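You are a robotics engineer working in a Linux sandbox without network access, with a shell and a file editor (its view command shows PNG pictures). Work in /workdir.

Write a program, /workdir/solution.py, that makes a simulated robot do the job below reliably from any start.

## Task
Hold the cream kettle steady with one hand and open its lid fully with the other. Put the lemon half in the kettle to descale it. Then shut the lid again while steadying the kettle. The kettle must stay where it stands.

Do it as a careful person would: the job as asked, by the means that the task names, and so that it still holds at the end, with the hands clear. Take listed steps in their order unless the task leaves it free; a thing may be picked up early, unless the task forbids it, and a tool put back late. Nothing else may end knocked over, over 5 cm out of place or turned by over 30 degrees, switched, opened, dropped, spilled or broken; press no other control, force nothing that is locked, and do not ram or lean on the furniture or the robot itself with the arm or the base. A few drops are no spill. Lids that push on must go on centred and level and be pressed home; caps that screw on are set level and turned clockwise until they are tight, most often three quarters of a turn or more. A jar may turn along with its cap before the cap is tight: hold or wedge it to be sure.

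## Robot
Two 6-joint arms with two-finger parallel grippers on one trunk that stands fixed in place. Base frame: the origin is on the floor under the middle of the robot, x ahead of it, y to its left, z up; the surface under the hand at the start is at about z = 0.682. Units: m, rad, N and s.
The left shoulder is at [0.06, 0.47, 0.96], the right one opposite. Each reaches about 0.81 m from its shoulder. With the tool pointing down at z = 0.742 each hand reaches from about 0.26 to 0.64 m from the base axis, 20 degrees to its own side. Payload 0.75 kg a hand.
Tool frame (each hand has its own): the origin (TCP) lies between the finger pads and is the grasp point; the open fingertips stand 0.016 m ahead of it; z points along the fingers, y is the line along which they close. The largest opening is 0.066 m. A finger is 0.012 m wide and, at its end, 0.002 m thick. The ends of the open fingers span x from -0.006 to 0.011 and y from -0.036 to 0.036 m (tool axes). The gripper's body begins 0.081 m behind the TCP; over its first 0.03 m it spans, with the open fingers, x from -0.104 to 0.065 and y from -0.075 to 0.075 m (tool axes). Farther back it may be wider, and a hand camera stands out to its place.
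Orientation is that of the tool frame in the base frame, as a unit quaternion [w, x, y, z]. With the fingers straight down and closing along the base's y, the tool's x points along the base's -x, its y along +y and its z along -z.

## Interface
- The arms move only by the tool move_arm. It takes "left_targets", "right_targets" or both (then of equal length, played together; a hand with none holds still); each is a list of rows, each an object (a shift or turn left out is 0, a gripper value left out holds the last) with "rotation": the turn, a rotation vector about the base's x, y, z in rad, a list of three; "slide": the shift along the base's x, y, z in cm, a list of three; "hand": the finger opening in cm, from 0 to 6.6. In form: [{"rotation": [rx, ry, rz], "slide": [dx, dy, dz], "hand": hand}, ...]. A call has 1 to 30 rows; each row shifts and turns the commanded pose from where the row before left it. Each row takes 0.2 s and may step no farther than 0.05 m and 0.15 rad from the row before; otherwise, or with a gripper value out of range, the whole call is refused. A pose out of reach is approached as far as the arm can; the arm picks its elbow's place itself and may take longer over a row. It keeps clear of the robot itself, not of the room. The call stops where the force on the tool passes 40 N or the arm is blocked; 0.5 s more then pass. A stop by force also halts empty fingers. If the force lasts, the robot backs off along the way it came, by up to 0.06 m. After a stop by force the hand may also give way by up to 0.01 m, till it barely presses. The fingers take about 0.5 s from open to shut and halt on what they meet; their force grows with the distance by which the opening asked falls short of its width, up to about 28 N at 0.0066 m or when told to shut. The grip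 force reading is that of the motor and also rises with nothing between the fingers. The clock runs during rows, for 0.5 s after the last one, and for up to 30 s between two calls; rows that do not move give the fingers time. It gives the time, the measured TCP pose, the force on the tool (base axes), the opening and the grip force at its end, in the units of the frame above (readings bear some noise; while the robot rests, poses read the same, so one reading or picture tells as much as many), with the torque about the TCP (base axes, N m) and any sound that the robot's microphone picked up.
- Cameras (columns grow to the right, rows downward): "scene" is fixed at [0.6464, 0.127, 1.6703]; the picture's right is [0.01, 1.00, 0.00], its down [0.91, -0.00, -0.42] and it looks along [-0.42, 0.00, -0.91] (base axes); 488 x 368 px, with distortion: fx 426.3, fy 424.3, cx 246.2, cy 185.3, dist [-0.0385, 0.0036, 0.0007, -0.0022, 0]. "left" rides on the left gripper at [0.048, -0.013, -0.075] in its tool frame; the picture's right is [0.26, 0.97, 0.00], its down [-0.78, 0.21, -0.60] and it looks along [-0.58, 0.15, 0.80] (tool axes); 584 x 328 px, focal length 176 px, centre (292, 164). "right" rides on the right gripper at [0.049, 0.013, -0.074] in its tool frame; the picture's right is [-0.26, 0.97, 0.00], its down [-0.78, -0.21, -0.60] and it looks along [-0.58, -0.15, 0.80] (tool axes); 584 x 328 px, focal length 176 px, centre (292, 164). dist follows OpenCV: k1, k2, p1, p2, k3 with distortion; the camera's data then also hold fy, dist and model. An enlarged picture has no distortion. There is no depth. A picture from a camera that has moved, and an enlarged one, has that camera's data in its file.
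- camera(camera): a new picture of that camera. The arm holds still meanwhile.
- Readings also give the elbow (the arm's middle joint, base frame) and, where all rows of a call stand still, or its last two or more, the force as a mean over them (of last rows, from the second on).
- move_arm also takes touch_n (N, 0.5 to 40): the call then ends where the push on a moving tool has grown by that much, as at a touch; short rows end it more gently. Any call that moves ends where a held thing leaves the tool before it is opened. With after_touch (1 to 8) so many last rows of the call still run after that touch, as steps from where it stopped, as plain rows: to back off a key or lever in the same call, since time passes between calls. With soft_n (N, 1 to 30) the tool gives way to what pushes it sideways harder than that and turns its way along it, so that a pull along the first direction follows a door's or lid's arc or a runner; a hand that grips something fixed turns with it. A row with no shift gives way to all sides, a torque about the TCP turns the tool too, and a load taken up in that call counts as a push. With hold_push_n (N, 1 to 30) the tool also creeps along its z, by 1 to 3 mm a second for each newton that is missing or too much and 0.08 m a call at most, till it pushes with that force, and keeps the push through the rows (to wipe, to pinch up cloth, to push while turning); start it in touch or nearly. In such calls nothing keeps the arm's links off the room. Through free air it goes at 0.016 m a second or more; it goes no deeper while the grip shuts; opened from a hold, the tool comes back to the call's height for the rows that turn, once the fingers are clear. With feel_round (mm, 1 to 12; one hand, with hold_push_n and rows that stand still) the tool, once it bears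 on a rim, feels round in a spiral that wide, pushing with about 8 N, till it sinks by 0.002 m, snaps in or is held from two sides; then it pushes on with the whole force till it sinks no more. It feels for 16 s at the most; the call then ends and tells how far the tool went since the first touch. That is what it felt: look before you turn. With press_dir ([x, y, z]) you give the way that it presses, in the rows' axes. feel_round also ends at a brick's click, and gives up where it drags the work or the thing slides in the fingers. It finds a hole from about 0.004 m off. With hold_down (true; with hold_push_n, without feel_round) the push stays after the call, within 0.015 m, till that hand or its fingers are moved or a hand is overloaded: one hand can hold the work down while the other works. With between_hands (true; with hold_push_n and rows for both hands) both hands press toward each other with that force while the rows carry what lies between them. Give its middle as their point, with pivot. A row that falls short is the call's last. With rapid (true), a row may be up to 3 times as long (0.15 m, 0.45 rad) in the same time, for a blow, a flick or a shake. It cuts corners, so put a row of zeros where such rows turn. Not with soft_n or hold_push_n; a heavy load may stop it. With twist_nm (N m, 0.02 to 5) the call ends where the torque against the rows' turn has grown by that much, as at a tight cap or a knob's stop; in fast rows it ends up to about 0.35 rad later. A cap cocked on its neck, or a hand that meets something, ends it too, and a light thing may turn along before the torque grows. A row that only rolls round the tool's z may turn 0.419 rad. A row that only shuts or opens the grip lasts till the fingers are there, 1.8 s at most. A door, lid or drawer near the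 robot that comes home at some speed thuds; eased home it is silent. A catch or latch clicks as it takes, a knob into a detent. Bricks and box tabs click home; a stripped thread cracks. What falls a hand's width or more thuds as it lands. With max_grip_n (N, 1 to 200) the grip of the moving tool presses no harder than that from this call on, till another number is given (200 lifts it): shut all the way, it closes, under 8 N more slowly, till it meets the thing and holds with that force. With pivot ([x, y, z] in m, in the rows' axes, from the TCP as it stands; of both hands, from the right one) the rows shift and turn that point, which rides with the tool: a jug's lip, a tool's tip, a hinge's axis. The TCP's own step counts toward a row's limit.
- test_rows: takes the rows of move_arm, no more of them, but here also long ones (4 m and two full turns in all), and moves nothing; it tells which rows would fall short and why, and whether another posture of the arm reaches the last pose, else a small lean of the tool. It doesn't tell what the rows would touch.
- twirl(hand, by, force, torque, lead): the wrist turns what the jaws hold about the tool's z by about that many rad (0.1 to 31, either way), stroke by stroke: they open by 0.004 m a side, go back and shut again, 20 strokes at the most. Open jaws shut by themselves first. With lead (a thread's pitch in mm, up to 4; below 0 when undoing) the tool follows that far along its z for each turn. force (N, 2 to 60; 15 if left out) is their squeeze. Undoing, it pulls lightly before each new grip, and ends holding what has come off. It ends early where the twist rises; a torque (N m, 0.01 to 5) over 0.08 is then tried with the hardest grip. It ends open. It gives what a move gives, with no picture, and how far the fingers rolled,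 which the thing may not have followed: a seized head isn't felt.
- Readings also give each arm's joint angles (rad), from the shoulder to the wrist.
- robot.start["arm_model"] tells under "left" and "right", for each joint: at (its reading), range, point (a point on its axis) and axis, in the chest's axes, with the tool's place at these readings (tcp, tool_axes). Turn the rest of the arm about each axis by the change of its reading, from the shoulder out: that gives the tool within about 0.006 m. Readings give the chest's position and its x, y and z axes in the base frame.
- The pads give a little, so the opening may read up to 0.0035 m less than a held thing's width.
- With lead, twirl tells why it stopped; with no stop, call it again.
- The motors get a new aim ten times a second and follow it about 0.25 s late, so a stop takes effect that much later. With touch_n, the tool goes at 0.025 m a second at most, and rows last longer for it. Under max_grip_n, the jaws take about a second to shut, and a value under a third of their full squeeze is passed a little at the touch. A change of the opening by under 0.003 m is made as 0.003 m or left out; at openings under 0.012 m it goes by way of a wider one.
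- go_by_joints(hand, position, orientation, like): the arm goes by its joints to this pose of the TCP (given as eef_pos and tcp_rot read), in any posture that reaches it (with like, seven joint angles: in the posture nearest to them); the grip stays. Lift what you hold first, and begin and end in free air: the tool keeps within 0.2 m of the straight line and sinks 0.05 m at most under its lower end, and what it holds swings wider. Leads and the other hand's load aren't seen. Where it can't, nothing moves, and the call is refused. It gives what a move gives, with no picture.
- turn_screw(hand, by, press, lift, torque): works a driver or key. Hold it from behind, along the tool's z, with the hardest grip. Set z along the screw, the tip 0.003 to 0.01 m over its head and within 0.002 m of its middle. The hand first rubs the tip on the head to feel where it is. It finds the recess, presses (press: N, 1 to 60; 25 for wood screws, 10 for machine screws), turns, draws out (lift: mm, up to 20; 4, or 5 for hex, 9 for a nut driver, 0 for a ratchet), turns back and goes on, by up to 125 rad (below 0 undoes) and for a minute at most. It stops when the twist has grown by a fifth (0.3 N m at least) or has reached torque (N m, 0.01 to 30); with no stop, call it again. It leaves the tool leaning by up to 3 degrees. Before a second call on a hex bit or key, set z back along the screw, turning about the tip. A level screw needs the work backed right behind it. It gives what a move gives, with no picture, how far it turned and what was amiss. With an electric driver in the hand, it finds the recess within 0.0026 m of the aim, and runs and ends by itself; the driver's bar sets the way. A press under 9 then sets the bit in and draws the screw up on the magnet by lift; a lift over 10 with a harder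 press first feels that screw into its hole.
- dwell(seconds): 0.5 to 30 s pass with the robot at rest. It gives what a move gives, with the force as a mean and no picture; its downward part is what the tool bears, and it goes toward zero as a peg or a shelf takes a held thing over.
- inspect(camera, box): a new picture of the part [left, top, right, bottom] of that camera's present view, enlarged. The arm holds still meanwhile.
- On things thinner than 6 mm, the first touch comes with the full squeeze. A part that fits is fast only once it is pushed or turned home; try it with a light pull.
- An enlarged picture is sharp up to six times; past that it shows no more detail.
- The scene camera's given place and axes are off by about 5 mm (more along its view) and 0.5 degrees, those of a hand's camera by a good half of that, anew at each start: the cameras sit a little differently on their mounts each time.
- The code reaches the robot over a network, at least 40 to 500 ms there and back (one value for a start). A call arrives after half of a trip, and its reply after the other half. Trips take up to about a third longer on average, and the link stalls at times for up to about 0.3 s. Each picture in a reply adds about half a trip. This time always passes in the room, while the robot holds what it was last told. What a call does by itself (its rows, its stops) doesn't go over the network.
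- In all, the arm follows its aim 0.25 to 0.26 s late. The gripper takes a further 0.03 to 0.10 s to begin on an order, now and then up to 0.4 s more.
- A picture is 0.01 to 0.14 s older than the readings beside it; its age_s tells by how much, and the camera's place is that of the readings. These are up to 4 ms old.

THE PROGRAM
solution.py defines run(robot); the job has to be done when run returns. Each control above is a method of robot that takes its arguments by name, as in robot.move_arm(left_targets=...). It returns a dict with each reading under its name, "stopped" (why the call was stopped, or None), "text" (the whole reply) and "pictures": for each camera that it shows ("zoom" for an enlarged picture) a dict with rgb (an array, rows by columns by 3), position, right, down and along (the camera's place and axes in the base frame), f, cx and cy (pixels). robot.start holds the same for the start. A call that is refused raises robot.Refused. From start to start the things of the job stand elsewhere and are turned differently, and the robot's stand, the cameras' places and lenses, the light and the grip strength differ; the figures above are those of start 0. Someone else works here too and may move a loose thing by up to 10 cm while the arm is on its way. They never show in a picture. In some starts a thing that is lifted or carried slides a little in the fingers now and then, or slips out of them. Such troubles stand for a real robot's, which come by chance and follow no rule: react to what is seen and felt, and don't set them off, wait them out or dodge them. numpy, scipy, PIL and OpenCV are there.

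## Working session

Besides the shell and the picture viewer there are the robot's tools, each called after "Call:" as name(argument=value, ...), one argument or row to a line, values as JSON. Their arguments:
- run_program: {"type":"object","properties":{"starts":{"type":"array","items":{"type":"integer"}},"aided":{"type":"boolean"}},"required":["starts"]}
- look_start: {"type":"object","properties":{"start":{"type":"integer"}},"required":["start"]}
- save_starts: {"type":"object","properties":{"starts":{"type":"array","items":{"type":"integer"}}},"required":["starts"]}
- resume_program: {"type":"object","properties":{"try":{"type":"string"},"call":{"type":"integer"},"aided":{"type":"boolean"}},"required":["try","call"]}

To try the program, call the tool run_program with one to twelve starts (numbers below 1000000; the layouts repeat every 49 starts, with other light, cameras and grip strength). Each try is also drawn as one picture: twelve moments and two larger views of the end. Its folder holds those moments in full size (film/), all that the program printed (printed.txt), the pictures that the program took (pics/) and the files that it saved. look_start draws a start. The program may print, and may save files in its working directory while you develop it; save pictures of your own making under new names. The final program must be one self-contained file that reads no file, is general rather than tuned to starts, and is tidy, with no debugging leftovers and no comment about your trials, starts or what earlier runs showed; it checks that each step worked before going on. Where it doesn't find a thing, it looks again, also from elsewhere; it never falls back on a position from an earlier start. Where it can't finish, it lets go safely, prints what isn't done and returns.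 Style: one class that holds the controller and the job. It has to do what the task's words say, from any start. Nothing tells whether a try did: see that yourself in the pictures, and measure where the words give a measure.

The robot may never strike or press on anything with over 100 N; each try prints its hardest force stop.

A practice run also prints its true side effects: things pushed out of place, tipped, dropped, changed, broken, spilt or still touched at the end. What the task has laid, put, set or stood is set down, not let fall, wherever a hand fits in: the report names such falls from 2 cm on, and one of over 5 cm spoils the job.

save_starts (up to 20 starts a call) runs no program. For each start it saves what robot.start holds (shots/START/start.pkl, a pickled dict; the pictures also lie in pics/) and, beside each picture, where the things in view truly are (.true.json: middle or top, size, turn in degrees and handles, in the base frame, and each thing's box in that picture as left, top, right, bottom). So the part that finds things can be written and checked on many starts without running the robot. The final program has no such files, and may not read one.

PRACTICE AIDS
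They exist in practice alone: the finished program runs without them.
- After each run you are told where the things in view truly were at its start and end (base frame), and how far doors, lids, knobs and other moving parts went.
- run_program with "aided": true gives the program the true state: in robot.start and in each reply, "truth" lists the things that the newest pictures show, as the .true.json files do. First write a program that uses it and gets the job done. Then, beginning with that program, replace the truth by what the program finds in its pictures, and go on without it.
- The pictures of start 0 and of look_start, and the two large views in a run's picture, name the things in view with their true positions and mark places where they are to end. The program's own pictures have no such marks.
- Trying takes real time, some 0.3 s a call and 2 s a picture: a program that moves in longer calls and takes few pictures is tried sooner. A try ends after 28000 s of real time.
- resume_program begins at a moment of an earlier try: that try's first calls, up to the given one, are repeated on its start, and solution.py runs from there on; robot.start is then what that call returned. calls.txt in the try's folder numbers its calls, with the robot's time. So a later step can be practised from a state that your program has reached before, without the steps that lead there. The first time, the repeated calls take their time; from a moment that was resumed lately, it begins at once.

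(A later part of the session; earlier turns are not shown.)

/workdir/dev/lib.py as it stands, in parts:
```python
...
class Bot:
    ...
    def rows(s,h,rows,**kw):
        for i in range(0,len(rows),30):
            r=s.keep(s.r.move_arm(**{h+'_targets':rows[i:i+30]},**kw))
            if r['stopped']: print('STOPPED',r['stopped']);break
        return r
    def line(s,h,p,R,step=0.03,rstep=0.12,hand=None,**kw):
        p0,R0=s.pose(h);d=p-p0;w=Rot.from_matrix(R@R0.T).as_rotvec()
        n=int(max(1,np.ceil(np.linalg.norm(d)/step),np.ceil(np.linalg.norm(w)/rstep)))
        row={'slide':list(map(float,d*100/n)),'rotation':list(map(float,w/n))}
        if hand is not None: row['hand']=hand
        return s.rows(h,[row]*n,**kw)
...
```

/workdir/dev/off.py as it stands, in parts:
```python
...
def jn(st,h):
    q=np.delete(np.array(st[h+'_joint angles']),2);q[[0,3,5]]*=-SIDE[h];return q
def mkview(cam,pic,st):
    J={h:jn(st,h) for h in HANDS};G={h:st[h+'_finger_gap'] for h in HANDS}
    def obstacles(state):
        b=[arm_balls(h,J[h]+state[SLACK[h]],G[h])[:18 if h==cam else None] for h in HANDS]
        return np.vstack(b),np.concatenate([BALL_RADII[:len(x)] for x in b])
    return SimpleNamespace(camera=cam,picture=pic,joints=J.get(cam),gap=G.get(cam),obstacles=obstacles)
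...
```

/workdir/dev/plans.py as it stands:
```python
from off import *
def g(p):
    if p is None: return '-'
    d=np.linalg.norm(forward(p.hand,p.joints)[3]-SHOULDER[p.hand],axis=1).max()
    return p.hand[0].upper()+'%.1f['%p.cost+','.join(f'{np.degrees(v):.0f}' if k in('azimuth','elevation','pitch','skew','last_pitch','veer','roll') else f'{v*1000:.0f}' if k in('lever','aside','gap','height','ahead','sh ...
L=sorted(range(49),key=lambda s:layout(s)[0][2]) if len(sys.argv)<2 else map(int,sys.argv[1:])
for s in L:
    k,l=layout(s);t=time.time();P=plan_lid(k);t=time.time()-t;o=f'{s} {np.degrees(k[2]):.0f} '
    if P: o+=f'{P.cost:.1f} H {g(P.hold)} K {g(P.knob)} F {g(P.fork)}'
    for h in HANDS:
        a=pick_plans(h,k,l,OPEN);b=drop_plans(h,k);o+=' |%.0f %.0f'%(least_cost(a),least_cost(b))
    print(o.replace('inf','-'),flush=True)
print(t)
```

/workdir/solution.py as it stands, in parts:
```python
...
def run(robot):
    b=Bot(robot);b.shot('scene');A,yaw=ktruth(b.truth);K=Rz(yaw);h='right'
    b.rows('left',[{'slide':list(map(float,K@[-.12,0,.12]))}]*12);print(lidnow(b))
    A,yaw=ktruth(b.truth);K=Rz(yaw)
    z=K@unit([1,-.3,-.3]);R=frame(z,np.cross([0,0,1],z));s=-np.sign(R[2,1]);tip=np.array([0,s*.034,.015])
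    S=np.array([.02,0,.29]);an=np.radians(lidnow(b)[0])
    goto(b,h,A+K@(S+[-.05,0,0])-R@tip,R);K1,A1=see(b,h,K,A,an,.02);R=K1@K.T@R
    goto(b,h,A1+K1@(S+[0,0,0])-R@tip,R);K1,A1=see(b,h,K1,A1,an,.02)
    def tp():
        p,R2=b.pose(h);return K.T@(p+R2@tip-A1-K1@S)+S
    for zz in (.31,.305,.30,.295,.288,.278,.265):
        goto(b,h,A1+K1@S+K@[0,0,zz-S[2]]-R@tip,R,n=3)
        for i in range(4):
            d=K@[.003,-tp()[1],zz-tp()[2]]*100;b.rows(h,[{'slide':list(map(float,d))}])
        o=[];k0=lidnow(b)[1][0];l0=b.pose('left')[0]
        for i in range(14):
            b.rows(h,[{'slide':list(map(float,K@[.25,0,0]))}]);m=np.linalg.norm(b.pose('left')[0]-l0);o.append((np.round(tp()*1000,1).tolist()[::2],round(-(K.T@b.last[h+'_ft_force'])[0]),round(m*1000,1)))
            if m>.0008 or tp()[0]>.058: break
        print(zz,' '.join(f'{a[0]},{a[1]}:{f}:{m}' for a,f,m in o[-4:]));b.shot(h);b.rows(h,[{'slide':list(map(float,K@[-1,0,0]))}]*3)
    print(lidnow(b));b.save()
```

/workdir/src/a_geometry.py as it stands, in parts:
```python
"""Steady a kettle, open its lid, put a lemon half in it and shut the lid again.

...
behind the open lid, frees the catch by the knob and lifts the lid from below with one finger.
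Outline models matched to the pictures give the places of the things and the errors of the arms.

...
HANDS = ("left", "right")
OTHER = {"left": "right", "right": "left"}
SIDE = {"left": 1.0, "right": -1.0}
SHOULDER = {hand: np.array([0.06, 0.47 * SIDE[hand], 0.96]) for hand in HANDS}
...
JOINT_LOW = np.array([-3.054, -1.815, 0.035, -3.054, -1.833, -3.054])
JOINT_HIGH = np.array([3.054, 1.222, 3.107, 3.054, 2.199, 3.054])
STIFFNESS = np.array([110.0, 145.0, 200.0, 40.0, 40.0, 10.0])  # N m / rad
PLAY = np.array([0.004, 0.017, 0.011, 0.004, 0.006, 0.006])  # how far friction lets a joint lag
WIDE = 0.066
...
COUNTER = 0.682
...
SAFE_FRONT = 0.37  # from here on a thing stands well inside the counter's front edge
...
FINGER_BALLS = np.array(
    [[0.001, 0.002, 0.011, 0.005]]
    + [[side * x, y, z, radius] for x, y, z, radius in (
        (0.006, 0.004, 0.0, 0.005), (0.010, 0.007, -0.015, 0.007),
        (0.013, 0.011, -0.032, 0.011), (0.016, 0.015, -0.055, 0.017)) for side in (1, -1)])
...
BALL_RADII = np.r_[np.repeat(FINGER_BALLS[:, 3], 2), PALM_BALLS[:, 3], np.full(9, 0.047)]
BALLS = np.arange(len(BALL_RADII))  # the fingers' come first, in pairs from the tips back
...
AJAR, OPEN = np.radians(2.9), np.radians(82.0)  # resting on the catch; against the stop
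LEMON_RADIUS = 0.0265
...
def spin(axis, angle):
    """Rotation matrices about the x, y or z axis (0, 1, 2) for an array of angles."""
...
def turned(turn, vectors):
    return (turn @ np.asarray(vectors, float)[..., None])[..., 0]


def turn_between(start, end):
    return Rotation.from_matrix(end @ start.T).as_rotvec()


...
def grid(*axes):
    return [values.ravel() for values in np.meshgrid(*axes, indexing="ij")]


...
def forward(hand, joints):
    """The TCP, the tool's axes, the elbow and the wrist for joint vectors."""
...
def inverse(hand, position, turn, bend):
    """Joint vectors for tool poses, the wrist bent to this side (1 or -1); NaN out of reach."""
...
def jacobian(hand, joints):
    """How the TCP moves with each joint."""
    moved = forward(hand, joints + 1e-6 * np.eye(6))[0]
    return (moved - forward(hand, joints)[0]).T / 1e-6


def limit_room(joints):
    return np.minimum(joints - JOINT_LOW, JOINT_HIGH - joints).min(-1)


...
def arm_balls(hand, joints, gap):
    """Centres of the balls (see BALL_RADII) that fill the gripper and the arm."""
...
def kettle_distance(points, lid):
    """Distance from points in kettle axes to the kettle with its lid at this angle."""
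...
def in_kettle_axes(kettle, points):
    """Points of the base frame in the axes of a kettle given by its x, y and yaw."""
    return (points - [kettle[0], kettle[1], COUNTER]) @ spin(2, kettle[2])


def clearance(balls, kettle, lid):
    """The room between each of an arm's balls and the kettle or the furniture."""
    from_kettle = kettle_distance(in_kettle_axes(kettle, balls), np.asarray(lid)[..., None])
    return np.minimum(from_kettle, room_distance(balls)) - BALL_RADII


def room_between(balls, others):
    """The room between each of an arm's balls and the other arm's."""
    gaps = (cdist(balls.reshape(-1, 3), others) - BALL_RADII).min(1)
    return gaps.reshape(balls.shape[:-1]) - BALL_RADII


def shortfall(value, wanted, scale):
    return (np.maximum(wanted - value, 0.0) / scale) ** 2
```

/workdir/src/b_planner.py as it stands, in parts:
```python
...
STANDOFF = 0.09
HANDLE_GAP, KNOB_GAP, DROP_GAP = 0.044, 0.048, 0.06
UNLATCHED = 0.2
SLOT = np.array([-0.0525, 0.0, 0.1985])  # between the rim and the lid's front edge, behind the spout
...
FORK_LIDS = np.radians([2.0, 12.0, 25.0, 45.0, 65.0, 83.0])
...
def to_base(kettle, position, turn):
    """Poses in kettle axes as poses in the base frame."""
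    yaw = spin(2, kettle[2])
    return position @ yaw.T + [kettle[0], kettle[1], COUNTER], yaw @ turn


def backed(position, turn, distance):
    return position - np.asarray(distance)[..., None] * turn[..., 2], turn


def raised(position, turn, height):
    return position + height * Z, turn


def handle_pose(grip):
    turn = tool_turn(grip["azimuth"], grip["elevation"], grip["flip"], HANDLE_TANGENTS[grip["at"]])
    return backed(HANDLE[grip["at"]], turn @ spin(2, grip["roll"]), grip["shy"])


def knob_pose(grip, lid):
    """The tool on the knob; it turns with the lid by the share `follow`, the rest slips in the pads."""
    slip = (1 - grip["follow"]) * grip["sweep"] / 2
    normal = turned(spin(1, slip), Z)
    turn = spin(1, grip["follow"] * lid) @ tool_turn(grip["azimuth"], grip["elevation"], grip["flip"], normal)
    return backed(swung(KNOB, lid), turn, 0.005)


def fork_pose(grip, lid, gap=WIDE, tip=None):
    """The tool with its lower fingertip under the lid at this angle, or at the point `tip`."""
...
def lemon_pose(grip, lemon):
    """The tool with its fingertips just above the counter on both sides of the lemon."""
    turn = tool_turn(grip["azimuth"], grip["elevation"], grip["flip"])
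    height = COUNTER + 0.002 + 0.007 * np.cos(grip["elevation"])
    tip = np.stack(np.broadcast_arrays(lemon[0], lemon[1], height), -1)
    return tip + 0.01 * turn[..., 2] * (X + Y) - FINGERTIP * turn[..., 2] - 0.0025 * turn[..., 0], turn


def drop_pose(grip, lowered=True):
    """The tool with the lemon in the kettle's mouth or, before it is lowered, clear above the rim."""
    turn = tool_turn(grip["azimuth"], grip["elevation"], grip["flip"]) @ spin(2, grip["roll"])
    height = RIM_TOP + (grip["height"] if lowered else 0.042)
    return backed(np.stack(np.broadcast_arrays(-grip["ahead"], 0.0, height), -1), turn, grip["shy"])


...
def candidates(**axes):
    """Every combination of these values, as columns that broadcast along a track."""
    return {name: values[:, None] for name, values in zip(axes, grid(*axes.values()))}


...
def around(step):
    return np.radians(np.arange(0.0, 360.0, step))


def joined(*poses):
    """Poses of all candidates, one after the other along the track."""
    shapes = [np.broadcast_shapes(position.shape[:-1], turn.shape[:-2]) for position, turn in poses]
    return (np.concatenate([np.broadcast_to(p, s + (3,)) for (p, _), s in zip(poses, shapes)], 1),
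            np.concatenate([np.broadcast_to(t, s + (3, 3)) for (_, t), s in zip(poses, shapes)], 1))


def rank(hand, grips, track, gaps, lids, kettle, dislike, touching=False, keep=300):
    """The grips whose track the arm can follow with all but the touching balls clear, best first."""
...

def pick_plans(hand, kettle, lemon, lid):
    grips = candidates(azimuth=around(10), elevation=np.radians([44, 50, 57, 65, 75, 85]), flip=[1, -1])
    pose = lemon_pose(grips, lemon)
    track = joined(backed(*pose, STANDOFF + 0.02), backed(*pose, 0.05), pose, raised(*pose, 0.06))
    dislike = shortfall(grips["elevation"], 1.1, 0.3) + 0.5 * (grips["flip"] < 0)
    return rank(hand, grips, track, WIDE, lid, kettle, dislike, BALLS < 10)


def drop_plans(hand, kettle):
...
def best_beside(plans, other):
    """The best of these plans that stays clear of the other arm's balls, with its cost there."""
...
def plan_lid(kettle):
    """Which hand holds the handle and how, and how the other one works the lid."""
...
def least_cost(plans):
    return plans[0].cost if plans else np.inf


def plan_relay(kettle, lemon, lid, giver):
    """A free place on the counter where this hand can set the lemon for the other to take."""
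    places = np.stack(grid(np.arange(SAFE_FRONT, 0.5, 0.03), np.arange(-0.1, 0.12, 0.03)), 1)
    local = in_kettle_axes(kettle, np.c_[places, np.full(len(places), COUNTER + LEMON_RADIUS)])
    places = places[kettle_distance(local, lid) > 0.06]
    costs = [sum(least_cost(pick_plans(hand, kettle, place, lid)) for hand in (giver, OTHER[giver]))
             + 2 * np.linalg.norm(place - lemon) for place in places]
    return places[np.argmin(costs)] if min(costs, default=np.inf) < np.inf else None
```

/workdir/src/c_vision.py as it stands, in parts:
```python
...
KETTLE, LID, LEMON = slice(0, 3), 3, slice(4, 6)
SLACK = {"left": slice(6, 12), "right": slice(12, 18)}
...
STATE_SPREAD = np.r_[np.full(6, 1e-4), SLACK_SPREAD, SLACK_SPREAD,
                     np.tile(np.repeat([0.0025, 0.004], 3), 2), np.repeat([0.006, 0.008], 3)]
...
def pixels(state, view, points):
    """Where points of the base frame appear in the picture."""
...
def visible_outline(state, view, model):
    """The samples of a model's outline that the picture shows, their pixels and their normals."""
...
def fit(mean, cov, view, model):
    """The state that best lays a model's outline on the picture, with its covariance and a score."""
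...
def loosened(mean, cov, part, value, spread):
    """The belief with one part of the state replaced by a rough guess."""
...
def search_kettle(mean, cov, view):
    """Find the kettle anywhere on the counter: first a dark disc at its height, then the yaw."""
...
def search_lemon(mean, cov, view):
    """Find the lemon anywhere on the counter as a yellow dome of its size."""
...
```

```bash
cd /workdir; python - <<'E'
s=open('src/b_planner.py').read()
a=s.index("def plan_relay")
s=s[:a]+'''def relay_plans(hand, kettle, lemon):
    """Ways to move the lemon low over the counter to a place where the other hand can take it."""
    xs, ys = SAFE_FRONT + 0.03 * np.arange(4), -0.09 + 0.03 * np.arange(7)
    places = np.stack(grid(xs, ys), 1)
    room = kettle_distance(in_kettle_axes(kettle, np.c_[places, np.full(len(places), COUNTER + LEMON_RADIUS)]), OPEN)
    taking = np.array([least_cost(pick_plans(OTHER[hand], kettle, place)) for place in places])
    grips = candidates(place=np.flatnonzero((room > 0.06) & np.isfinite(taking)), azimuth=around(15),
                       elevation=np.radians([50, 60, 70, 82]), flip=[1, -1])
    grips["x"], grips["y"] = np.moveaxis(places[grips["place"]], -1, 0)
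    share = np.linspace(0.0, 1.0, 6)
    way = lemon_pose(grips, [lemon[0] + share * (grips["x"] - lemon[0]), lemon[1] + share * (grips["y"] - lemon[1])])
    track = joined(backed(*lemon_pose(grips, lemon), STANDOFF), way,
                   backed(*lemon_pose(grips, [grips["x"], grips["y"]]), STANDOFF))
    dislike = taking[grips["place"]] + shortfall(grips["elevation"], 1.1, 0.3) + 0.5 * (grips["flip"] < 0)
    return rank(hand, grips, track, WIDE, OPEN, kettle, dislike, BALLS < 10, 20)


def plan_lemon(kettle, lemon, holder, holder_balls):
    """Which hand takes the lemon where, and whether the hand on the handle may stay there."""
    picks = {hand: pick_plans(hand, kettle, lemon) for hand in HANDS}
    drops = {hand: drop_plans(hand, kettle) for hand in HANDS}
    options = [(least_cost(picks[hand]) + least_cost(drops[hand]) + 2.0, picks[hand][0], drops[hand][0], False)
               for hand in HANDS if picks[hand] and drops[hand]]
    if holder:
        (pick, first), (drop, second) = (best_beside(plans[OTHER[holder]], holder_balls) for plans in (picks, drops))
        options.append((first + second, pick, drop, True))
    for hand in HANDS:
        if picks[hand] and least_cost(drops[OTHER[hand]]) + 7.0 < min((option[0] for option in options), default=np.inf):
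            options += [(relay.cost + least_cost(drops[OTHER[hand]]) + 7.0, relay, None, False)
                        for relay in relay_plans(hand, kettle, lemon)[:1]]
    cost, pick, drop, holding = min(options, key=lambda option: option[0], default=(np.inf, None, None, False))
    return SimpleNamespace(pick=pick, drop=drop, holding=holding) if np.isfinite(cost) else None


'''
s=s.replace("def pick_plans(hand, kettle, lemon, lid):","def pick_plans(hand, kettle, lemon):")
s=s.replace("backed(*pose, STANDOFF + 0.02), backed(*pose, 0.05), pose, raised(*pose, 0.06))","backed(*pose, STANDOFF), backed(*pose, 0.05), pose, raised(*pose, 0.06))")
s=s.replace("return rank(hand, grips, track, WIDE, lid, kettle, dislike, BALLS < 10)","return rank(hand, grips, track, WIDE, OPEN, kettle, dislike, BALLS < 10)")
open('src/b_planner.py','w').write(s)
E
sed -i 's/pick_plans(h,k,l,OPEN)/pick_plans(h,k,l)/' dev/plans.py
cat > src/d_job.py <<'E'
# ---------------------------------------------------------------- the job

PARK = {hand: inverse(hand, np.array([0.3, 0.45 * SIDE[hand], 1.1]), spin(1, np.pi - 0.29), 1) for hand in HANDS}
DRIFT = np.array([0.002, 0.003, 0.003, 0.005, 0.005, 0.005])  # of the joints' errors between two looks
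SUNK = np.array([0.0, 1.0, 0.5, 0.0, 0.0, 0.0])  # where in its play each joint settles after a stop
LEMON_GRIP_N, FULL_GRIP_N = 7.0, 200.0


def mirrored(hand, joints):
    """The left arm counts its rolling joints the other way round."""
    return joints * np.where([True, False, False, True, False, True], -SIDE[hand], 1.0)


def believable(found):
    return found.score > 0.34 and found.count >= 24 and found.surprise < 60


class KettleJob:
    """The controller of both arms, the estimate of the scene, and the steps of the job."""

    def __init__(self, robot):
        self.robot = robot
        self.mean, self.cov = np.zeros(len(STATE_SPREAD)), np.diag(STATE_SPREAD ** 2)
        self.joints, self.gap, self.force, self.sounds = {}, {}, {}, ""
        self.read(robot.start)
        self.aim = dict(self.joints)  # the commanded joints
        self.goal = dict(self.joints)  # where that command would bring the joints in free air
        self.sense = {hand: np.zeros(6) for hand in HANDS}  # each joint's side of its play
        self.gripped_at = {}  # the joints at which each hand closed on what it holds
        self.near = set()  # the hands that are within the standoff of a thing
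        self.carrier = self.carried_from = self.plan = self.stand = None

    # ------------------------------------------------------------ moving

    def read(self, reply):
        for hand in HANDS:
            self.joints[hand] = mirrored(hand, np.delete(reply[hand + "_joint angles"], 2))
            self.gap[hand] = reply[hand + "_finger_gap"]
            self.force[hand] = np.linalg.norm(reply[hand + "_ft_force"])
        self.sounds += " ".join(line for line in reply["text"].splitlines() if line.startswith("heard"))
        return reply["stopped"]

    def posture(self, hand):
        return self.joints[hand] + self.mean[SLACK[hand]]

    def tool(self, hand):
        return forward(hand, self.posture(hand))[:2]

    def balls(self, hand):
        return arm_balls(hand, self.posture(hand), self.gap[hand])

    def at_kettle(self, pose):
        return to_base(self.mean[KETTLE], *pose)

    def resume(self, hand):
        """After a stop the command lies where the arm was stopped."""
        self.aim[hand], self.goal[hand], self.sense[hand] = self.joints[hand], self.joints[hand], SUNK

    def drive(self, hand, goals, pace=0.02):
        """Command the joints through these readings, taking up their play; tells why it stopped."""
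        aims = [self.aim[hand]]
        for goal in goals:
            step, sense = goal - self.goal[hand], self.sense[hand]
            self.sense[hand] = np.where(np.abs(step) > 0.0012, np.sign(step), sense)
            self.goal[hand] = goal
            start = aims[-1] + (self.sense[hand] - sense) * PLAY
            (before, after), _ = forward(hand, np.array([start, start + step]))[:2]
            count = int(max(np.linalg.norm(after - before) / pace, np.abs(step).sum() / 0.08)) + 1
            aims += list(np.linspace(start, start + step, count + 1)[1:])
        self.aim[hand] = aims[-1]
        positions, turns = forward(hand, np.array(aims))[:2]
        rows = [{"slide": (100 * slide).tolist(), "rotation": turn_between(before, after).tolist()}
                for slide, before, after in zip(np.diff(positions, axis=0), turns, turns[1:])]
        for first in range(0, len(rows), 30):
            stopped = self.read(self.robot.move_arm(**{hand + "_targets": rows[first:first + 30]}))
            if stopped:
                self.resume(hand)
                return stopped
        return None

    def readings_for(self, hand, position, turn):
        """The joint readings that truly bring the tool to these poses in the present posture."""
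        here = self.posture(hand)
        joints = inverse(hand, position, turn, np.sign(here[4]))
        if np.isnan(joints).any():
            raise RuntimeError("the %s hand cannot reach that far" % hand)
        return self.joints[hand] + (joints - here + np.pi) % (2 * np.pi) - np.pi

    def follow(self, hand, position, turn, pace=0.008):
        """Lead the tool through these poses while it touches something; the soft joints give way."""
        goals = self.readings_for(hand, position, turn).reshape(-1, 6)
        for _ in range(6):
            if not self.drive(hand, goals, pace):
                return
            if not self.stretched(hand):
                break
            goals = goals[min(np.abs(goals - self.joints[hand]).sum(1).argmin() + 1, len(goals) - 1):]
        raise RuntimeError("the %s arm was stopped" % hand)

    def stretched(self, hand):
        """Near full reach the joints' friction alone can read as a force that stops a move."""
        return np.linalg.norm(forward(hand, self.joints[hand])[3] - SHOULDER[hand]) > 0.54

    def move(self, hand, position, turn, within=0.0012, pace=0.015):
        """Go straight to a pose in free air and correct what friction leaves over."""
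        for _ in range(5):
            start, start_turn = self.tool(hand)
            miss, twist = position - start, turn_between(start_turn, turn)
            if np.linalg.norm(miss) < within and np.linalg.norm(twist) < 20 * within:
                return
            shares = np.linspace(0.0, 1.0, int(np.linalg.norm(miss) / 0.025) + 2)[1:, None]
            self.goal[hand] = self.joints[hand]
            self.follow(hand, start + shares * miss, Rotation.from_rotvec(shares * twist).as_matrix() @ start_turn, pace)
        if np.linalg.norm(position - self.tool(hand)[0]) > within + 0.005:
            raise RuntimeError("the %s hand did not get to its place" % hand)

    def lean(self, hand, force):
        """Push on what the hand grips with this force, given in kettle axes."""
        rest = self.gripped_at[hand]
        torques = jacobian(hand, rest).T @ turned(spin(2, self.mean[2]), force)
        return self.drive(hand, [rest + torques / STIFFNESS], 0.004)

    def set_gap(self, hand, gap, grip_n=FULL_GRIP_N):
        self.read(self.robot.move_arm(**{hand + "_targets": [{"hand": 100 * gap}]}, max_grip_n=grip_n))

    def grip(self, hand, thing, least, most, grip_n=FULL_GRIP_N):
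        self.set_gap(hand, 0.0, grip_n)
        if not least < self.gap[hand] < most:
            raise RuntimeError("the %s hand missed the %s" % (hand, thing))
        self.gripped_at[hand] = self.goal[hand]

    def routes(self, hand, target):
        """Ways through two raised postures to the target that keep clear of everything, best first."""
        start = self.posture(hand)
        lift, fold, turn = grid([0.0, 0.2, 0.45], [0.0, 0.7], [0.0, 0.35 * SIDE[hand]])
        detours = np.pad(np.c_[turn, -lift, fold * lift], ((0, 0), (0, 3)))
        vias = [np.vstack([end + detours, np.r_[PARK[hand][:3], end[3:]]]) for end in (start, target)]
        routes = np.array([[start, first, second, target] for first in vias[0] for second in vias[1]])
        legs = np.diff(routes, axis=1)
        samples = routes[:, :3, None] + np.linspace(0.0, 1.0, 12)[:, None] * legs[:, :, None]
        balls = arm_balls(hand, samples, self.gap[hand])
        room = np.minimum(clearance(balls, self.mean[KETTLE], self.mean[LID]),
                          room_between(balls, self.balls(OTHER[hand]))).min(-1)
        lengths = np.linalg.norm(legs * [3.0, 3.0, 2.0, 1.0, 1.0, 0.5], axis=-1)
        cost = (lengths * (1 + shortfall(room, 0.06, 0.012).mean(-1))).sum(1)
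        needed = min(0.015, room[0, 0, 0] - 0.003, room[0, -1, -1] - 0.003)
        clear = (room.min((1, 2)) > needed) & (limit_room(routes[:, 1:3]).min(1) > -0.15)
        return [routes[k] for k in np.argsort(cost) if clear[k]]

    def swing_to(self, hand, joints):
        """One short move by the joints to these readings."""
        joints = np.clip(joints, JOINT_LOW + 0.02, JOINT_HIGH - 0.02)
        position, turn = forward(hand, joints)[:2]
        stopped = self.read(self.robot.go_by_joints(
            hand=hand, position=position.tolist(), orientation=np.roll(Rotation.from_matrix(turn).as_quat(), 1).tolist(),
            like=np.insert(mirrored(hand, joints), 2, 0.0).tolist()))
        if stopped:
            self.resume(hand)
            raise RuntimeError("the %s arm was stopped on its way: %s" % (hand, stopped))
        self.sense[hand] = np.clip(self.sense[hand] + (joints - self.aim[hand]) / PLAY, -1.0, 1.0)
        self.aim[hand], self.goal[hand] = joints, self.joints[hand]

    def travel(self, hand, target):
        """Go round the kettle and the other arm to a posture."""
        for choice in range(4):
            routes = self.routes(hand, target)
            if len(routes) <= 3 * choice:
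                break
            route = routes[3 * choice] - self.mean[SLACK[hand]]
            try:
                for start, end in zip(route, route[1:]):
                    count = int(np.ceil((np.abs(end - start) / [0.6, 0.6, 0.6, 0.9, 0.9, 1.6]).max() - 0.01))
                    for joints in np.linspace(start, end, count + 1)[1:]:
                        self.swing_to(hand, joints)
                return
            except self.robot.Refused:
                continue
        raise RuntimeError("no free way for the %s arm" % hand)

    def back_off(self, hand, distance=STANDOFF):
        if hand in self.near:
            self.move(hand, *backed(*self.tool(hand), distance), within=0.01)
            self.near.discard(hand)

    def let_go(self, hand):
        """Give up what the hand holds without a jolt, and draw the hand back."""
        if hand == self.carrier:
            self.put_back(hand)
        if hand in self.gripped_at:
            self.drive(hand, [self.gripped_at.pop(hand)], 0.004)
        if self.gap[hand] < HANDLE_GAP - 0.004:
            self.set_gap(hand, HANDLE_GAP)
        self.back_off(hand)

    def park(self, hand):
        self.let_go(hand)
        if np.abs(self.posture(hand) - PARK[hand]).max() > 0.2:
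            self.travel(hand, PARK[hand])

    # ------------------------------------------------------------ seeing

    def view(self, camera, picture=None):
        """A picture together with the arms' readings and the balls that may hide things in it."""
        joints, gaps, carrier = dict(self.joints), dict(self.gap), self.carrier

        def obstacles(state):
            centres, radii = [], []
            for hand in HANDS:
                posture = joints[hand] + state[SLACK[hand]]
                shown = BALLS < (2 * len(FINGER_BALLS) if hand == camera else len(BALLS))
                centres.append(arm_balls(hand, posture, gaps[hand])[shown])
                radii.append(BALL_RADII[shown])
                if hand == carrier:
                    centres.append([forward(hand, posture)[0]])
                    radii.append([LEMON_RADIUS + 0.004])
            return np.concatenate(centres), np.concatenate(radii)

        picture = picture or self.robot.camera(camera=camera)["pictures"][camera]
        return SimpleNamespace(camera=camera, picture=picture, joints=joints.get(camera), gap=gaps.get(camera),
                               obstacles=obstacles)

    def close_view(self, point, radius):
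        """An enlarged scene picture of the space round a point."""
        whole = SimpleNamespace(camera="scene", picture=self.robot.start["pictures"]["scene"])
        spots = pixels(self.mean, whole, point + radius * np.vstack([np.eye(3), -np.eye(3)]))
        size = np.array(whole.picture["rgb"].shape[1::-1])
        low = np.clip(spots.min(0), 0, size - 40)
        box = np.r_[low, np.clip(spots.max(0), low + 40, size)].astype(int).tolist()
        return self.view("scene", self.robot.inspect(camera="scene", box=box)["pictures"]["zoom"])

    def doubt(self, part, spread):
        indices = np.arange(len(self.mean))[part]
        self.cov[indices, indices] += np.square(spread)

    def adopt(self, found):
        if believable(found):
            self.mean, self.cov = found.mean, (found.cov + found.cov.T) / 2
        return believable(found)

    def assume_lid(self, angle, spread=0.005):
        self.mean, self.cov = loosened(self.mean, self.cov, LID, angle, spread)

    def look(self, hand, model=kettle_outline):
        """Correct the estimate from a picture of this hand's camera; tells whether the thing is there."""
        view = self.view(hand)
        self.doubt(SLACK[hand], DRIFT)
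        if model is lemon_outline:
            self.doubt(LEMON, 0.002)
            return self.adopt(fit(self.mean, self.cov, view, model)) or self.adopt(search_lemon(self.mean, self.cov, view))
        if self.adopt(fit(self.mean, self.cov, view, model)):
            return True
        self.doubt(SLACK[hand], 4 * DRIFT)
        self.doubt(KETTLE, [0.005, 0.005, 0.05])
        return self.adopt(fit(self.mean, self.cov, view, model))

    def lid_angle(self, guesses, hand=None):
        """Measure the lid's angle, which lies near one of the guesses."""
        middle = self.at_kettle((np.array([0.02, 0.0, 0.17]), np.eye(3)))[0]
        self.doubt(KETTLE, [0.001, 0.001, 0.015])
        for camera in ([hand] if hand else []) + ["scene"]:
            view = self.close_view(middle, 0.19) if camera == "scene" else self.view(camera)
            if camera != "scene":
                self.doubt(SLACK[camera], DRIFT)
            fits = [fit(*loosened(self.mean, self.cov, LID, guess, 0.1), view, kettle_outline) for guess in guesses]
            if self.adopt(max(fits, key=lambda found: found.merit)):
                return self.mean[LID]
        raise RuntimeError("the lid cannot be seen")

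    def search(self, finder):
        """Look for a thing all over the counter; failing that, again with the arms aside and from their cameras."""
        if self.adopt(finder(self.mean, self.cov, self.view("scene"))):
            return True
        for hand in self.hands_in_leaving_order():
            self.park(hand)
            self.set_gap(hand, WIDE)
        return any(self.adopt(finder(self.mean, self.cov, self.view(camera))) for camera in ("scene",) + HANDS)

    def hands_in_leaving_order(self):
        return sorted(HANDS, key=lambda hand: self.plan is not None and hand == self.plan.hold.hand)

    def approach(self, plan, pose, gap, distances, model=kettle_outline):
        """Go to the standoff of a grip and close in, looking before each step; `pose` gives the grip's place."""
        hand, planned = plan.hand, pose()[0]
        self.back_off(hand)
        standoff = inverse(hand, *backed(*pose(), STANDOFF), np.sign(plan.joints[0, 4]))
        fits = np.abs(standoff - plan.joints[0]).max() < 0.6
        if gap is not None:
            self.set_gap(hand, gap)
        self.travel(hand, standoff if fits else plan.joints[0])
        for step, distance in enumerate(distances):
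            if not self.look(hand, model) and (step == 0 or model is lemon_outline):
                raise RuntimeError("the %s hand does not see what it is to take" % hand)
            if np.linalg.norm(pose()[0] - planned) > 0.03:
                raise RuntimeError("the thing is no longer where it was")
            self.near.add(hand)
            self.move(hand, *backed(*pose(), distance), within=0.001 + distance / 20)

    # ------------------------------------------------------------ the steps

    def survey(self):
        """Find the kettle, move the arms aside and measure their errors against it."""
        pictures = self.robot.start["pictures"]
        for hand in HANDS:
            self.adopt(fit(self.mean, self.cov, self.view(hand, pictures[hand]), finger_outline))
        self.mean[KETTLE] = [0.45, 0.1, 0.0]
        self.adopt(search_kettle(self.mean, self.cov, self.view("scene", pictures["scene"])))
        for hand in HANDS:
            self.park(hand)
            self.adopt(fit(self.mean, self.cov, self.view(hand), finger_outline))
        self.find_kettle()
        for hand in HANDS:
            self.look(hand)

    def find_kettle(self):
        if not self.search(search_kettle):
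            raise RuntimeError("the kettle was not found")
        self.lid_angle([self.mean[LID]])
        self.plan = plan_lid(self.mean[KETTLE])
        if self.plan is None:
            raise RuntimeError("the kettle's handle and lid are out of reach")

    def hold_kettle(self):
        plan = self.plan.hold
        if plan.hand not in self.gripped_at:
            self.park(OTHER[plan.hand])
            self.approach(plan, lambda: self.at_kettle(handle_pose(plan.grip)), HANDLE_GAP, (0.035, 0.0))
            self.grip(plan.hand, "handle", 0.014, 0.032)
            self.doubt(KETTLE, [0.002, 0.002, 0.02])
            self.steady(0.0)

    def steady(self, pull):
        """Bear down on the handle, the harder the more the other hand pulls at the lid."""
        self.lean(self.plan.hold.hand, [-1.5 - 0.3 * pull, 0.0, -5.0 - 0.8 * pull])

    def grip_knob(self, lid):
        plan = self.plan.knob
        standoff = SimpleNamespace(hand=plan.hand, joints=plan.joints[::-1] if lid > 1.0 else plan.joints)
        self.approach(standoff, lambda: self.at_kettle(knob_pose(plan.grip, lid)), KNOB_GAP, (0.03, 0.0))
        self.grip(plan.hand, "knob", 0.015, 0.03)

    def swing_lid(self, start, end):
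        plan = self.plan.knob
        lids = np.linspace(start, end, int(abs(end - start) / 0.08) + 2)[1:]
        self.follow(plan.hand, *self.at_kettle(knob_pose(plan.grip, lids)))
        self.gripped_at[plan.hand] = self.goal[plan.hand]
        if self.gap[plan.hand] < 0.013:
            raise RuntimeError("the knob slipped out of the fingers")

    def free_catch(self):
        """Pull the knob up, harder by steps, till the lid comes."""
        hand = self.plan.knob.hand
        start = self.tool(hand)[0]
        for pull in np.arange(3.0, 34.0, 3.0):
            if pull > 6.0:
                self.steady(pull - 6.0)
            self.lean(hand, [0.1 * pull, 0.0, pull])
            if self.gap[hand] < 0.013:
                break
            if (self.tool(hand)[0] - start)[2] > 0.005:
                self.steady(0.0)
                return
        raise RuntimeError("the lid's catch did not give")

    def lift_with_finger(self):
        plan = self.plan.fork
        self.approach(plan, lambda: self.at_kettle(fork_pose(plan.grip, AJAR, tip=SLOT)), WIDE, (0.035, 0.012, 0.0))
        self.follow(plan.hand, *self.at_kettle(fork_pose(plan.grip, FORK_LIDS[0])), 0.003)
        self.follow(plan.hand, *self.at_kettle(fork_pose(plan.grip, np.linspace(FORK_LIDS[0], FORK_LIDS[2], 7)[1:])))
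        if self.lid_angle([AJAR, 0.5], plan.hand) < 0.25:
            raise RuntimeError("the finger did not get under the lid")
        self.follow(plan.hand, *self.at_kettle(fork_pose(plan.grip, np.linspace(FORK_LIDS[2], FORK_LIDS[-1], 12)[1:])))
        for lid in FORK_LIDS[-1] + np.array([0.0, 0.06, 0.12]):
            self.follow(plan.hand, *self.at_kettle(fork_pose(plan.grip, lid)))
            if self.lid_angle([1.3], plan.hand) > OPEN - 0.04:
                break
        self.back_off(plan.hand, 0.07)

    def open_lid(self):
        opener = self.plan.knob.hand
        self.hold_kettle()
        self.grip_knob(self.mean[LID] if self.mean[LID] > AJAR / 2 else 0.0)
        self.free_catch()
        if self.plan.fork:
            self.swing_lid(UNLATCHED, AJAR + 0.03)
            self.assume_lid(AJAR, 0.02)
            self.let_go(opener)
            self.lift_with_finger()
        else:
            self.swing_lid(0.1, OPEN + 0.02)
            self.let_go(opener)
        if self.lid_angle([AJAR, OPEN], opener) < OPEN - 0.08:
            raise RuntimeError("the lid did not stay open")
        self.assume_lid(OPEN)

    def pick_lemon(self, plan):
        self.approach(plan, lambda: lemon_pose(plan.grip, self.mean[LEMON]), WIDE, (0.045, 0.015, 0.0), lemon_outline)
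        self.grip(plan.hand, "lemon", 0.035, 0.058, LEMON_GRIP_N)
        self.carrier, self.carried_from = plan.hand, self.gripped_at.pop(plan.hand) + self.mean[SLACK[plan.hand]]

    def check_lemon(self):
        if self.gap[self.carrier] < 0.018:
            self.carrier = None
            raise RuntimeError("the lemon slipped out of the fingers")

    def put_back(self, hand):
        """Set the lemon down where it was picked up."""
        self.carrier = None
        if self.gap[hand] > 0.018:
            pose = forward(hand, self.carried_from)[:2]
            if np.linalg.norm(self.tool(hand)[0] - pose[0]) > 0.07:
                self.back_off(hand, 0.05)
                self.travel(hand, inverse(hand, *raised(*pose, 0.06), np.sign(self.carried_from[4])))
            self.near.add(hand)
            self.move(hand, *pose, within=0.004)
            self.set_gap(hand, WIDE)

    def hand_on(self, plan):
        """Move the lemon low over the counter to where the other hand can take it."""
        hand, place = plan.hand, np.array([plan.grip["x"], plan.grip["y"]])
        self.move(hand, *raised(*self.tool(hand), 0.012), within=0.004)
        self.move(hand, *raised(*lemon_pose(plan.grip, place), 0.012), within=0.004)
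        self.check_lemon()
        self.follow(hand, *lemon_pose(plan.grip, place), 0.004)
        self.set_gap(hand, WIDE)
        self.carrier = None
        self.mean, self.cov = loosened(self.mean, self.cov, LEMON, place, 0.01)
        self.park(hand)

    def drop_lemon(self, plan):
        hand = plan.hand
        self.move(hand, *raised(*self.tool(hand), 0.06), within=0.01)
        self.near.discard(hand)
        self.check_lemon()
        self.approach(plan, lambda: self.at_kettle(drop_pose(plan.grip, False)), None, (0.04, 0.0))
        self.check_lemon()
        self.look(hand)
        self.move(hand, *self.at_kettle(drop_pose(plan.grip)), within=0.003, pace=0.008)
        self.check_lemon()
        self.set_gap(hand, DROP_GAP)
        self.carrier = None
        self.read(self.robot.dwell(seconds=0.5))
        self.move(hand, *self.at_kettle(drop_pose(plan.grip, False)), within=0.004)
        self.back_off(hand)

    def put_lemon_in(self):
        for _ in range(3):
            if not self.search(search_lemon):
                raise RuntimeError("the lemon was not found")
            holder = self.plan.hold.hand if self.plan.hold.hand in self.gripped_at else None
            plan = plan_lemon(self.mean[KETTLE], self.mean[LEMON], holder, self.balls(self.plan.hold.hand))
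            if plan is None:
                raise RuntimeError("the lemon is out of reach")
            if not plan.holding:
                for hand in self.hands_in_leaving_order():
                    if hand == plan.pick.hand:
                        self.let_go(hand)
                    else:
                        self.park(hand)
            self.pick_lemon(plan.pick)
            if plan.drop:
                return self.drop_lemon(plan.drop)
            self.hand_on(plan.pick)
        raise RuntimeError("no hand could take the lemon to the kettle")

    def lower_with_fingers(self):
        """Hook the open lid with the upper finger, then let it ride down on the lower one."""
        plan = self.plan.fork
        hand, gap = plan.hand, plan.grip["gap"]
        standoff = SimpleNamespace(hand=hand, joints=plan.joints[::-1])
        self.approach(standoff, lambda: self.at_kettle(backed(*fork_pose(plan.grip, OPEN), 0.004)), WIDE, (0.03, 0.0))
        self.set_gap(hand, gap)
        self.follow(hand, *self.at_kettle(fork_pose(plan.grip, np.linspace(OPEN, 0.95, 8), gap)))
        if self.lid_angle([1.0, OPEN], hand) > 1.25:
            raise RuntimeError("the finger did not hook the lid")
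        self.set_gap(hand, WIDE)
        self.follow(hand, *self.at_kettle(fork_pose(plan.grip, np.linspace(0.95, FORK_LIDS[0] + 0.03, 12))))
        self.follow(hand, *self.at_kettle(backed(*fork_pose(plan.grip, AJAR, tip=SLOT), 0.01)), 0.003)
        self.assume_lid(AJAR, 0.02)
        self.back_off(hand)

    def press_home(self):
        hand, self.sounds = self.plan.knob.hand, ""
        for push in np.arange(3.0, 31.0, 3.0):
            if self.lean(hand, [-0.2 * push, 0.0, -push]) or "click" in self.sounds:
                break
        return "click" in self.sounds

    def shut_lid(self):
        opener = self.plan.knob.hand
        self.hold_kettle()
        if self.lid_angle([AJAR, OPEN]) > 1.0:
            self.assume_lid(OPEN)
            if self.plan.fork:
                self.lower_with_fingers()
                self.grip_knob(AJAR)
            else:
                self.grip_knob(OPEN)
                self.swing_lid(OPEN, AJAR + 0.02)
        else:
            self.assume_lid(AJAR, 0.02)
            self.grip_knob(AJAR)
        clicked = self.press_home()
        self.let_go(opener)
        if self.lid_angle([AJAR / 2], opener) > AJAR / 2 and not clicked:
            raise RuntimeError("the lid did not latch")
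        self.assume_lid(0.0)

    def clear(self):
        for hand in self.hands_in_leaving_order():
            self.park(hand)

    def recover(self):
        """Let go of everything and take stock."""
        self.clear()
        if self.plan:
            self.assume_lid(OPEN if self.lid_angle([AJAR, OPEN]) > 1.0 else self.mean[LID], 0.02)

    def run(self):
        steps = [("find the kettle", self.survey), ("open the lid", self.open_lid),
                 ("put the lemon half in the kettle", self.put_lemon_in), ("shut the lid", self.shut_lid),
                 ("move the hands clear", self.clear)]
        setbacks = 0
        while steps and setbacks < 4:
            try:
                if setbacks:
                    self.recover()
                while steps:
                    steps[0][1]()
                    steps.pop(0)
            except (RuntimeError, self.robot.Refused) as trouble:
                print("Setback while trying to %s: %s" % (steps[0][0], trouble))
                setbacks += 1
        print("Not done: " + ", ".join(name for name, _ in steps) if steps else "Done.")


def run(robot):
    KettleJob(robot).run()
E
cat > src/e_debug.py <<'E'


import time as _t, pickle as _p
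np.set_printoptions(precision=3, suppress=True, linewidth=200)
class Debug(KettleJob):
    n = 0; depth = 0; last = None; views = []
    def log(s, *a): print('%5.0f' % s.last.get('time', 0), ' ' * s.depth, *a, flush=True)
    def read(s, reply):
        s.last = reply; st = KettleJob.read(s, reply)
        h = [l for l in reply['text'].splitlines() if l.startswith('heard')]
        if st or h: s.log('!!', st, h, {k: round(v) for k, v in s.force.items()})
        return st
    def truth(s, tag=''):
        if 'truth' not in s.robot.start: return
        th = {t['name']: t for t in s.robot.camera(camera='scene')['truth']}; o = tag
        if 'kettle' in th: k = th['kettle']; o += ' K %s %s tilt %s' % (k['centre'][:2], k['yaw'], k['tilt'])
        if 'kettle lid' in th: o += ' lid %s' % th['kettle lid']['now']
        if 'lemon half' in th: k = th['lemon half']; o += ' L %s tilt %s' % (k['centre'], k['tilt'])
        s.log('TRUE', o)
    def view(s, camera, picture=None):
        s.v = KettleJob.view(s, camera, picture); s.n += 1; return s.v
    def adopt(s, f):
        ok = KettleJob.adopt(s, f); v = s.v
        if f.score:
            s.log('see %d %s %.2f n%d s%.0f %s K %s lid %.1f L %s' % (s.n, v.camera, f.score, f.count, f.surprise, 'ok' if ok else 'BAD', f.mean[:3], np.degrees(f.mean[3]), f.mean[4:6]), np.round(f.mean[SLACK[v.camera]] * 1e3) if v.camera != 'scene' else '')
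        else: s.log('see %d %s nothing' % (s.n, v.camera))
        im = (255 * (v.picture['rgb'][:, :, ::-1] / 255.) ** .7).astype(np.uint8).copy(); st = f.mean if f.score else s.mean
        for m, c in ((kettle_outline, (0, 0, 255)), (lemon_outline, (255, 0, 0))) + (((finger_outline, (0, 255, 0)),) if v.camera != 'scene' else ()):
            for u in visible_outline(st, v, m)[1]: cv2.circle(im, (int(u[0] * 16 - 8), int(u[1] * 16 - 8)), 12, c, -1, shift=4)
        cv2.imwrite('v%02d.jpg' % s.n, im)
        return ok
    def move(s, hand, p, t, **k):
        c = s.calls; KettleJob.move(s, hand, p, t, **k)
        s.log('move', hand[0], 'err', np.round((s.tool(hand)[0] - p) * 1e3, 1), 'calls', s.calls - c, 'F%.0f' % s.force[hand])
    calls = 0
    def drive(s, *a): s.calls += 1; return KettleJob.drive(s, *a)
    def lean(s, hand, f):
        r = KettleJob.lean(s, hand, f)
        s.log('lean', hand[0], np.array(f), 'moved', np.round((forward(hand, s.joints[hand])[0] - forward(hand, s.gripped_at[hand])[0]) @ spin(2, s.mean[2]) * 1e3, 1), 'F%.0f' % s.force[hand], 'gap', s.gap[hand]); return r
    def set_gap(s, hand, gap, *a):
        KettleJob.set_gap(s, hand, gap, *a); s.log('gap', hand[0], gap, '->', s.gap[hand], s.last[hand + '_grasp_force'])
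    def follow(s, hand, p, t, pace=0.008):
        KettleJob.follow(s, hand, p, t, pace)
        if pace != 0.015: s.log('follow', hand[0], 'err', np.round((s.tool(hand)[0] - p.reshape(-1, 3)[-1]) @ spin(2, s.mean[2]) * 1e3, 1), 'F%.0f' % s.force[hand]); s.truth()
    def approach(s, plan, *a):
        if hasattr(plan, 'grip'): s.log('plan', plan.hand, '%.1f' % plan.cost, {k: round(float(np.degrees(v) if k in ('azimuth', 'elevation', 'pitch', 'skew', 'last_pitch', 'veer', 'roll') else v), 3) for k, v in plan.grip.items()})
        KettleJob.approach(s, plan, *a)
def _wrap(name):
    def f(s, *a):
        s.log('>', name); s.depth += 1
        try: return getattr(KettleJob, name)(s, *a)
        finally: s.depth -= 1; s.truth('after ' + name)
    setattr(Debug, name, f)
for _n in 'hold_kettle grip_knob free_catch lift_with_finger open_lid pick_lemon hand_on drop_lemon lower_with_fingers press_home shut_lid recover clear'.split(): _wrap(_n)
def run(robot):
    t = _t.time(); Debug(robot).run(); print('real %.0f s' % (_t.time() - t))
E
cat > build.sh <<'E'
#!/bin/bash
cd /workdir
cat src/a_geometry.py src/b_planner.py src/c_vision.py src/d_job.py > solution.py
[ "$1" = final ] || cat src/e_debug.py >> solution.py
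python -c "import solution"
E
chmod +x build.sh; ./build.sh
```

```text
(no output)
```

Call:
run_program(
  starts=[30],
  aided=true,
)

```text
start 30: the program ran to its end; ended at 301 s after 292 calls; force stops 0; side effects: kettle is still touched; picture: runs/017_start30/film.png
truly, at the start (base frame, m): kettle middle [0.35, 0.117, 0.78], turned 97.0 degrees; kettle lid middle [0.353, 0.089, 0.881], turned to -0.0 degrees (shut 0.0, open 82.0); lemon half middle [0.341, -0.104, 0.695], turned -149.0 degrees; lid middle [0.52, 0.315, 0.777], turned -81.0 degrees; kettle switch middle [0.443, 0.153, 0.704], turned to -0.0 degrees (shut 0.0, open 14.0); apricot jam jar middle [0.52, 0.315, 0.731], turned -81.0 degrees
truly, at the end (base frame, m): kettle middle [0.358, 0.123, 0.78], turned 97.0 degrees; kettle lid middle [0.356, 0.138, 0.937], turned to 74.6 degrees (shut 0.0, open 82.0); kettle switch middle [0.451, 0.159, 0.704], turned to 0.0 degrees (shut 0.0, open 14.0); apricot jam jar middle [0.52, 0.315, 0.731], turned -81.0 degrees; strawberry jam jar middle [0.63, 0.36, 0.731], turned -76.0 degrees; bread tray middle [0.45, 0.58, 0.704], turned -90.0 degrees
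truly, parts that move: kettle lid turns from 0 (shut) to 82 (open) degrees: -0 at the start, -0 to 82 on the way, 74.6 at the end; kettle switch turns from 0 (shut) to 14 (open) degrees: -0 at the start, -0 to -0 on the way, 0 at the end; toaster browning dial turns from 0 (shut) to 180 (open) degrees: 90 at the start, 90 to 90 on the way, 90 at the end; toaster lever slides from 0 (shut) to 60 (open) mm: -0 at the start, -0 to -0 on the way, -0 at the end
4    follow r err [-0.2  0.1  0.2] F26
  254    TRUE  K [0.356, 0.122] 98.0 tilt 0 lid 77.6
  254    see 46 right 0.44 n132 s6 ok K [0.363 0.093 1.728] lid 79.5 L [ 0.358 -0.048] [  0.  -7.  15.   9. -33. -34.]
  254   TRUE after lower_with_fingers K [0.356, 0.122] 98.0 tilt 0 lid 77.5
  254  TRUE after shut_lid K [0.356, 0.122] 98.0 tilt 0 lid 77.5
Setback while trying to shut the lid: the finger did not hook the lid
  254  > recover
  254   > clear
  258    move r err [1.2 0.1 2.7] calls 1 F23
  263    gap l 0.044 -> 0.0442 0.1
  267    move l err [-5.2 -0.2 -3.4] calls 1 F16
  270   TRUE after clear K [0.357, 0.123] 98.0 tilt 0 lid 81.8
  270   see 47 scene 0.42 n291 s1 ok K [0.364 0.094 1.721] lid 83.5 L [ 0.358 -0.048] 
  270  TRUE after recover K [0.357, 0.123] 98.0 tilt 0 lid 81.8
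  270  > shut_lid
  270   > hold_kettle
  270    plan left 1.0 {'at': 16.0, 'azimuth': 352.5, 'elevation': 36.0, 'flip': 1.0, 'roll': 0.0, 'shy': -0.003}
  272    gap l 0.044 -> 0.0442 0.1
  275    see 48 left 0.51 n158 s1 ok K [0.364 0.094 1.721] lid 82.0 L [ 0.358 -0.048] [-14.   9.  -2.  35.   4. -12.]
  280    move l err [-2.3  0.4 -1.4] calls 4 F6
  280    see 49 left 0.43 n152 s1 ok K [0.364 0.094 1.72 ] lid 82.0 L [ 0.358 -0.048] [-15.  12.  -6.  32.   3. -12.]
  285    move l err [ 2.5 -1.3  0.4] calls 5 F11
  286    gap l 0.0 -> 0.0201 27.9
  287    lean l [-1.5  0.  -5. ] moved [-2.1 -2.7  0.3] F17 gap 0.0201
  287   TRUE after hold_kettle K [0.358, 0.123] 97.0 tilt 0 lid 81.9
  287   see 50 scene 0.42 n270 s1 ok K [0.365 0.095 1.702] lid 83.4 L [ 0.358 -0.048] 
  287   > lower_with_fingers
  289    gap r 0.066 -> 0.0656 0.1
  292    see 51 right 0.43 n194 s2 ok K [0.365 0.095 1.701] lid 81.9 L [ 0.358 -0.048] [ -2.  -9.  13.   7. -37. -33.]
  294    move r err [ 1.5  0.7 -0.4] calls 1 F25
  294    see 52 right 0.47 n145 s4 ok K [0.365 0.095 1.702] lid 81.7 L [ 0.358 -0.048] [  2.  -6.  14.   4. -40. -33.]
  297    move r err [ 0.1 -0.1 -0.1] calls 2 F25
  298    gap r 0.066 -> 0.0656 0.0
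  300    follow r err [-1.1 -2.  -9.4] F27
  300    TRUE  K [0.358, 0.123] 97.0 tilt 0 lid 74.7
  300    see 53 right 0.41 n135 s4 ok K [0.365 0.094 1.699] lid 73.8 L [ 0.358 -0.048] [  1.  -4.  14.   8. -40. -31.]
  300   TRUE after lower_with_fingers K [0.358, 0.123] 97.0 tilt 0 lid 74.6
  300  TRUE after shut_lid K [0.358, 0.123] 97.0 tilt 0 lid 74.6
Setback while trying to shut the lid: the finger did not hook the lid
Not done: shut the lid, move the hands clear
real 1079 s
```

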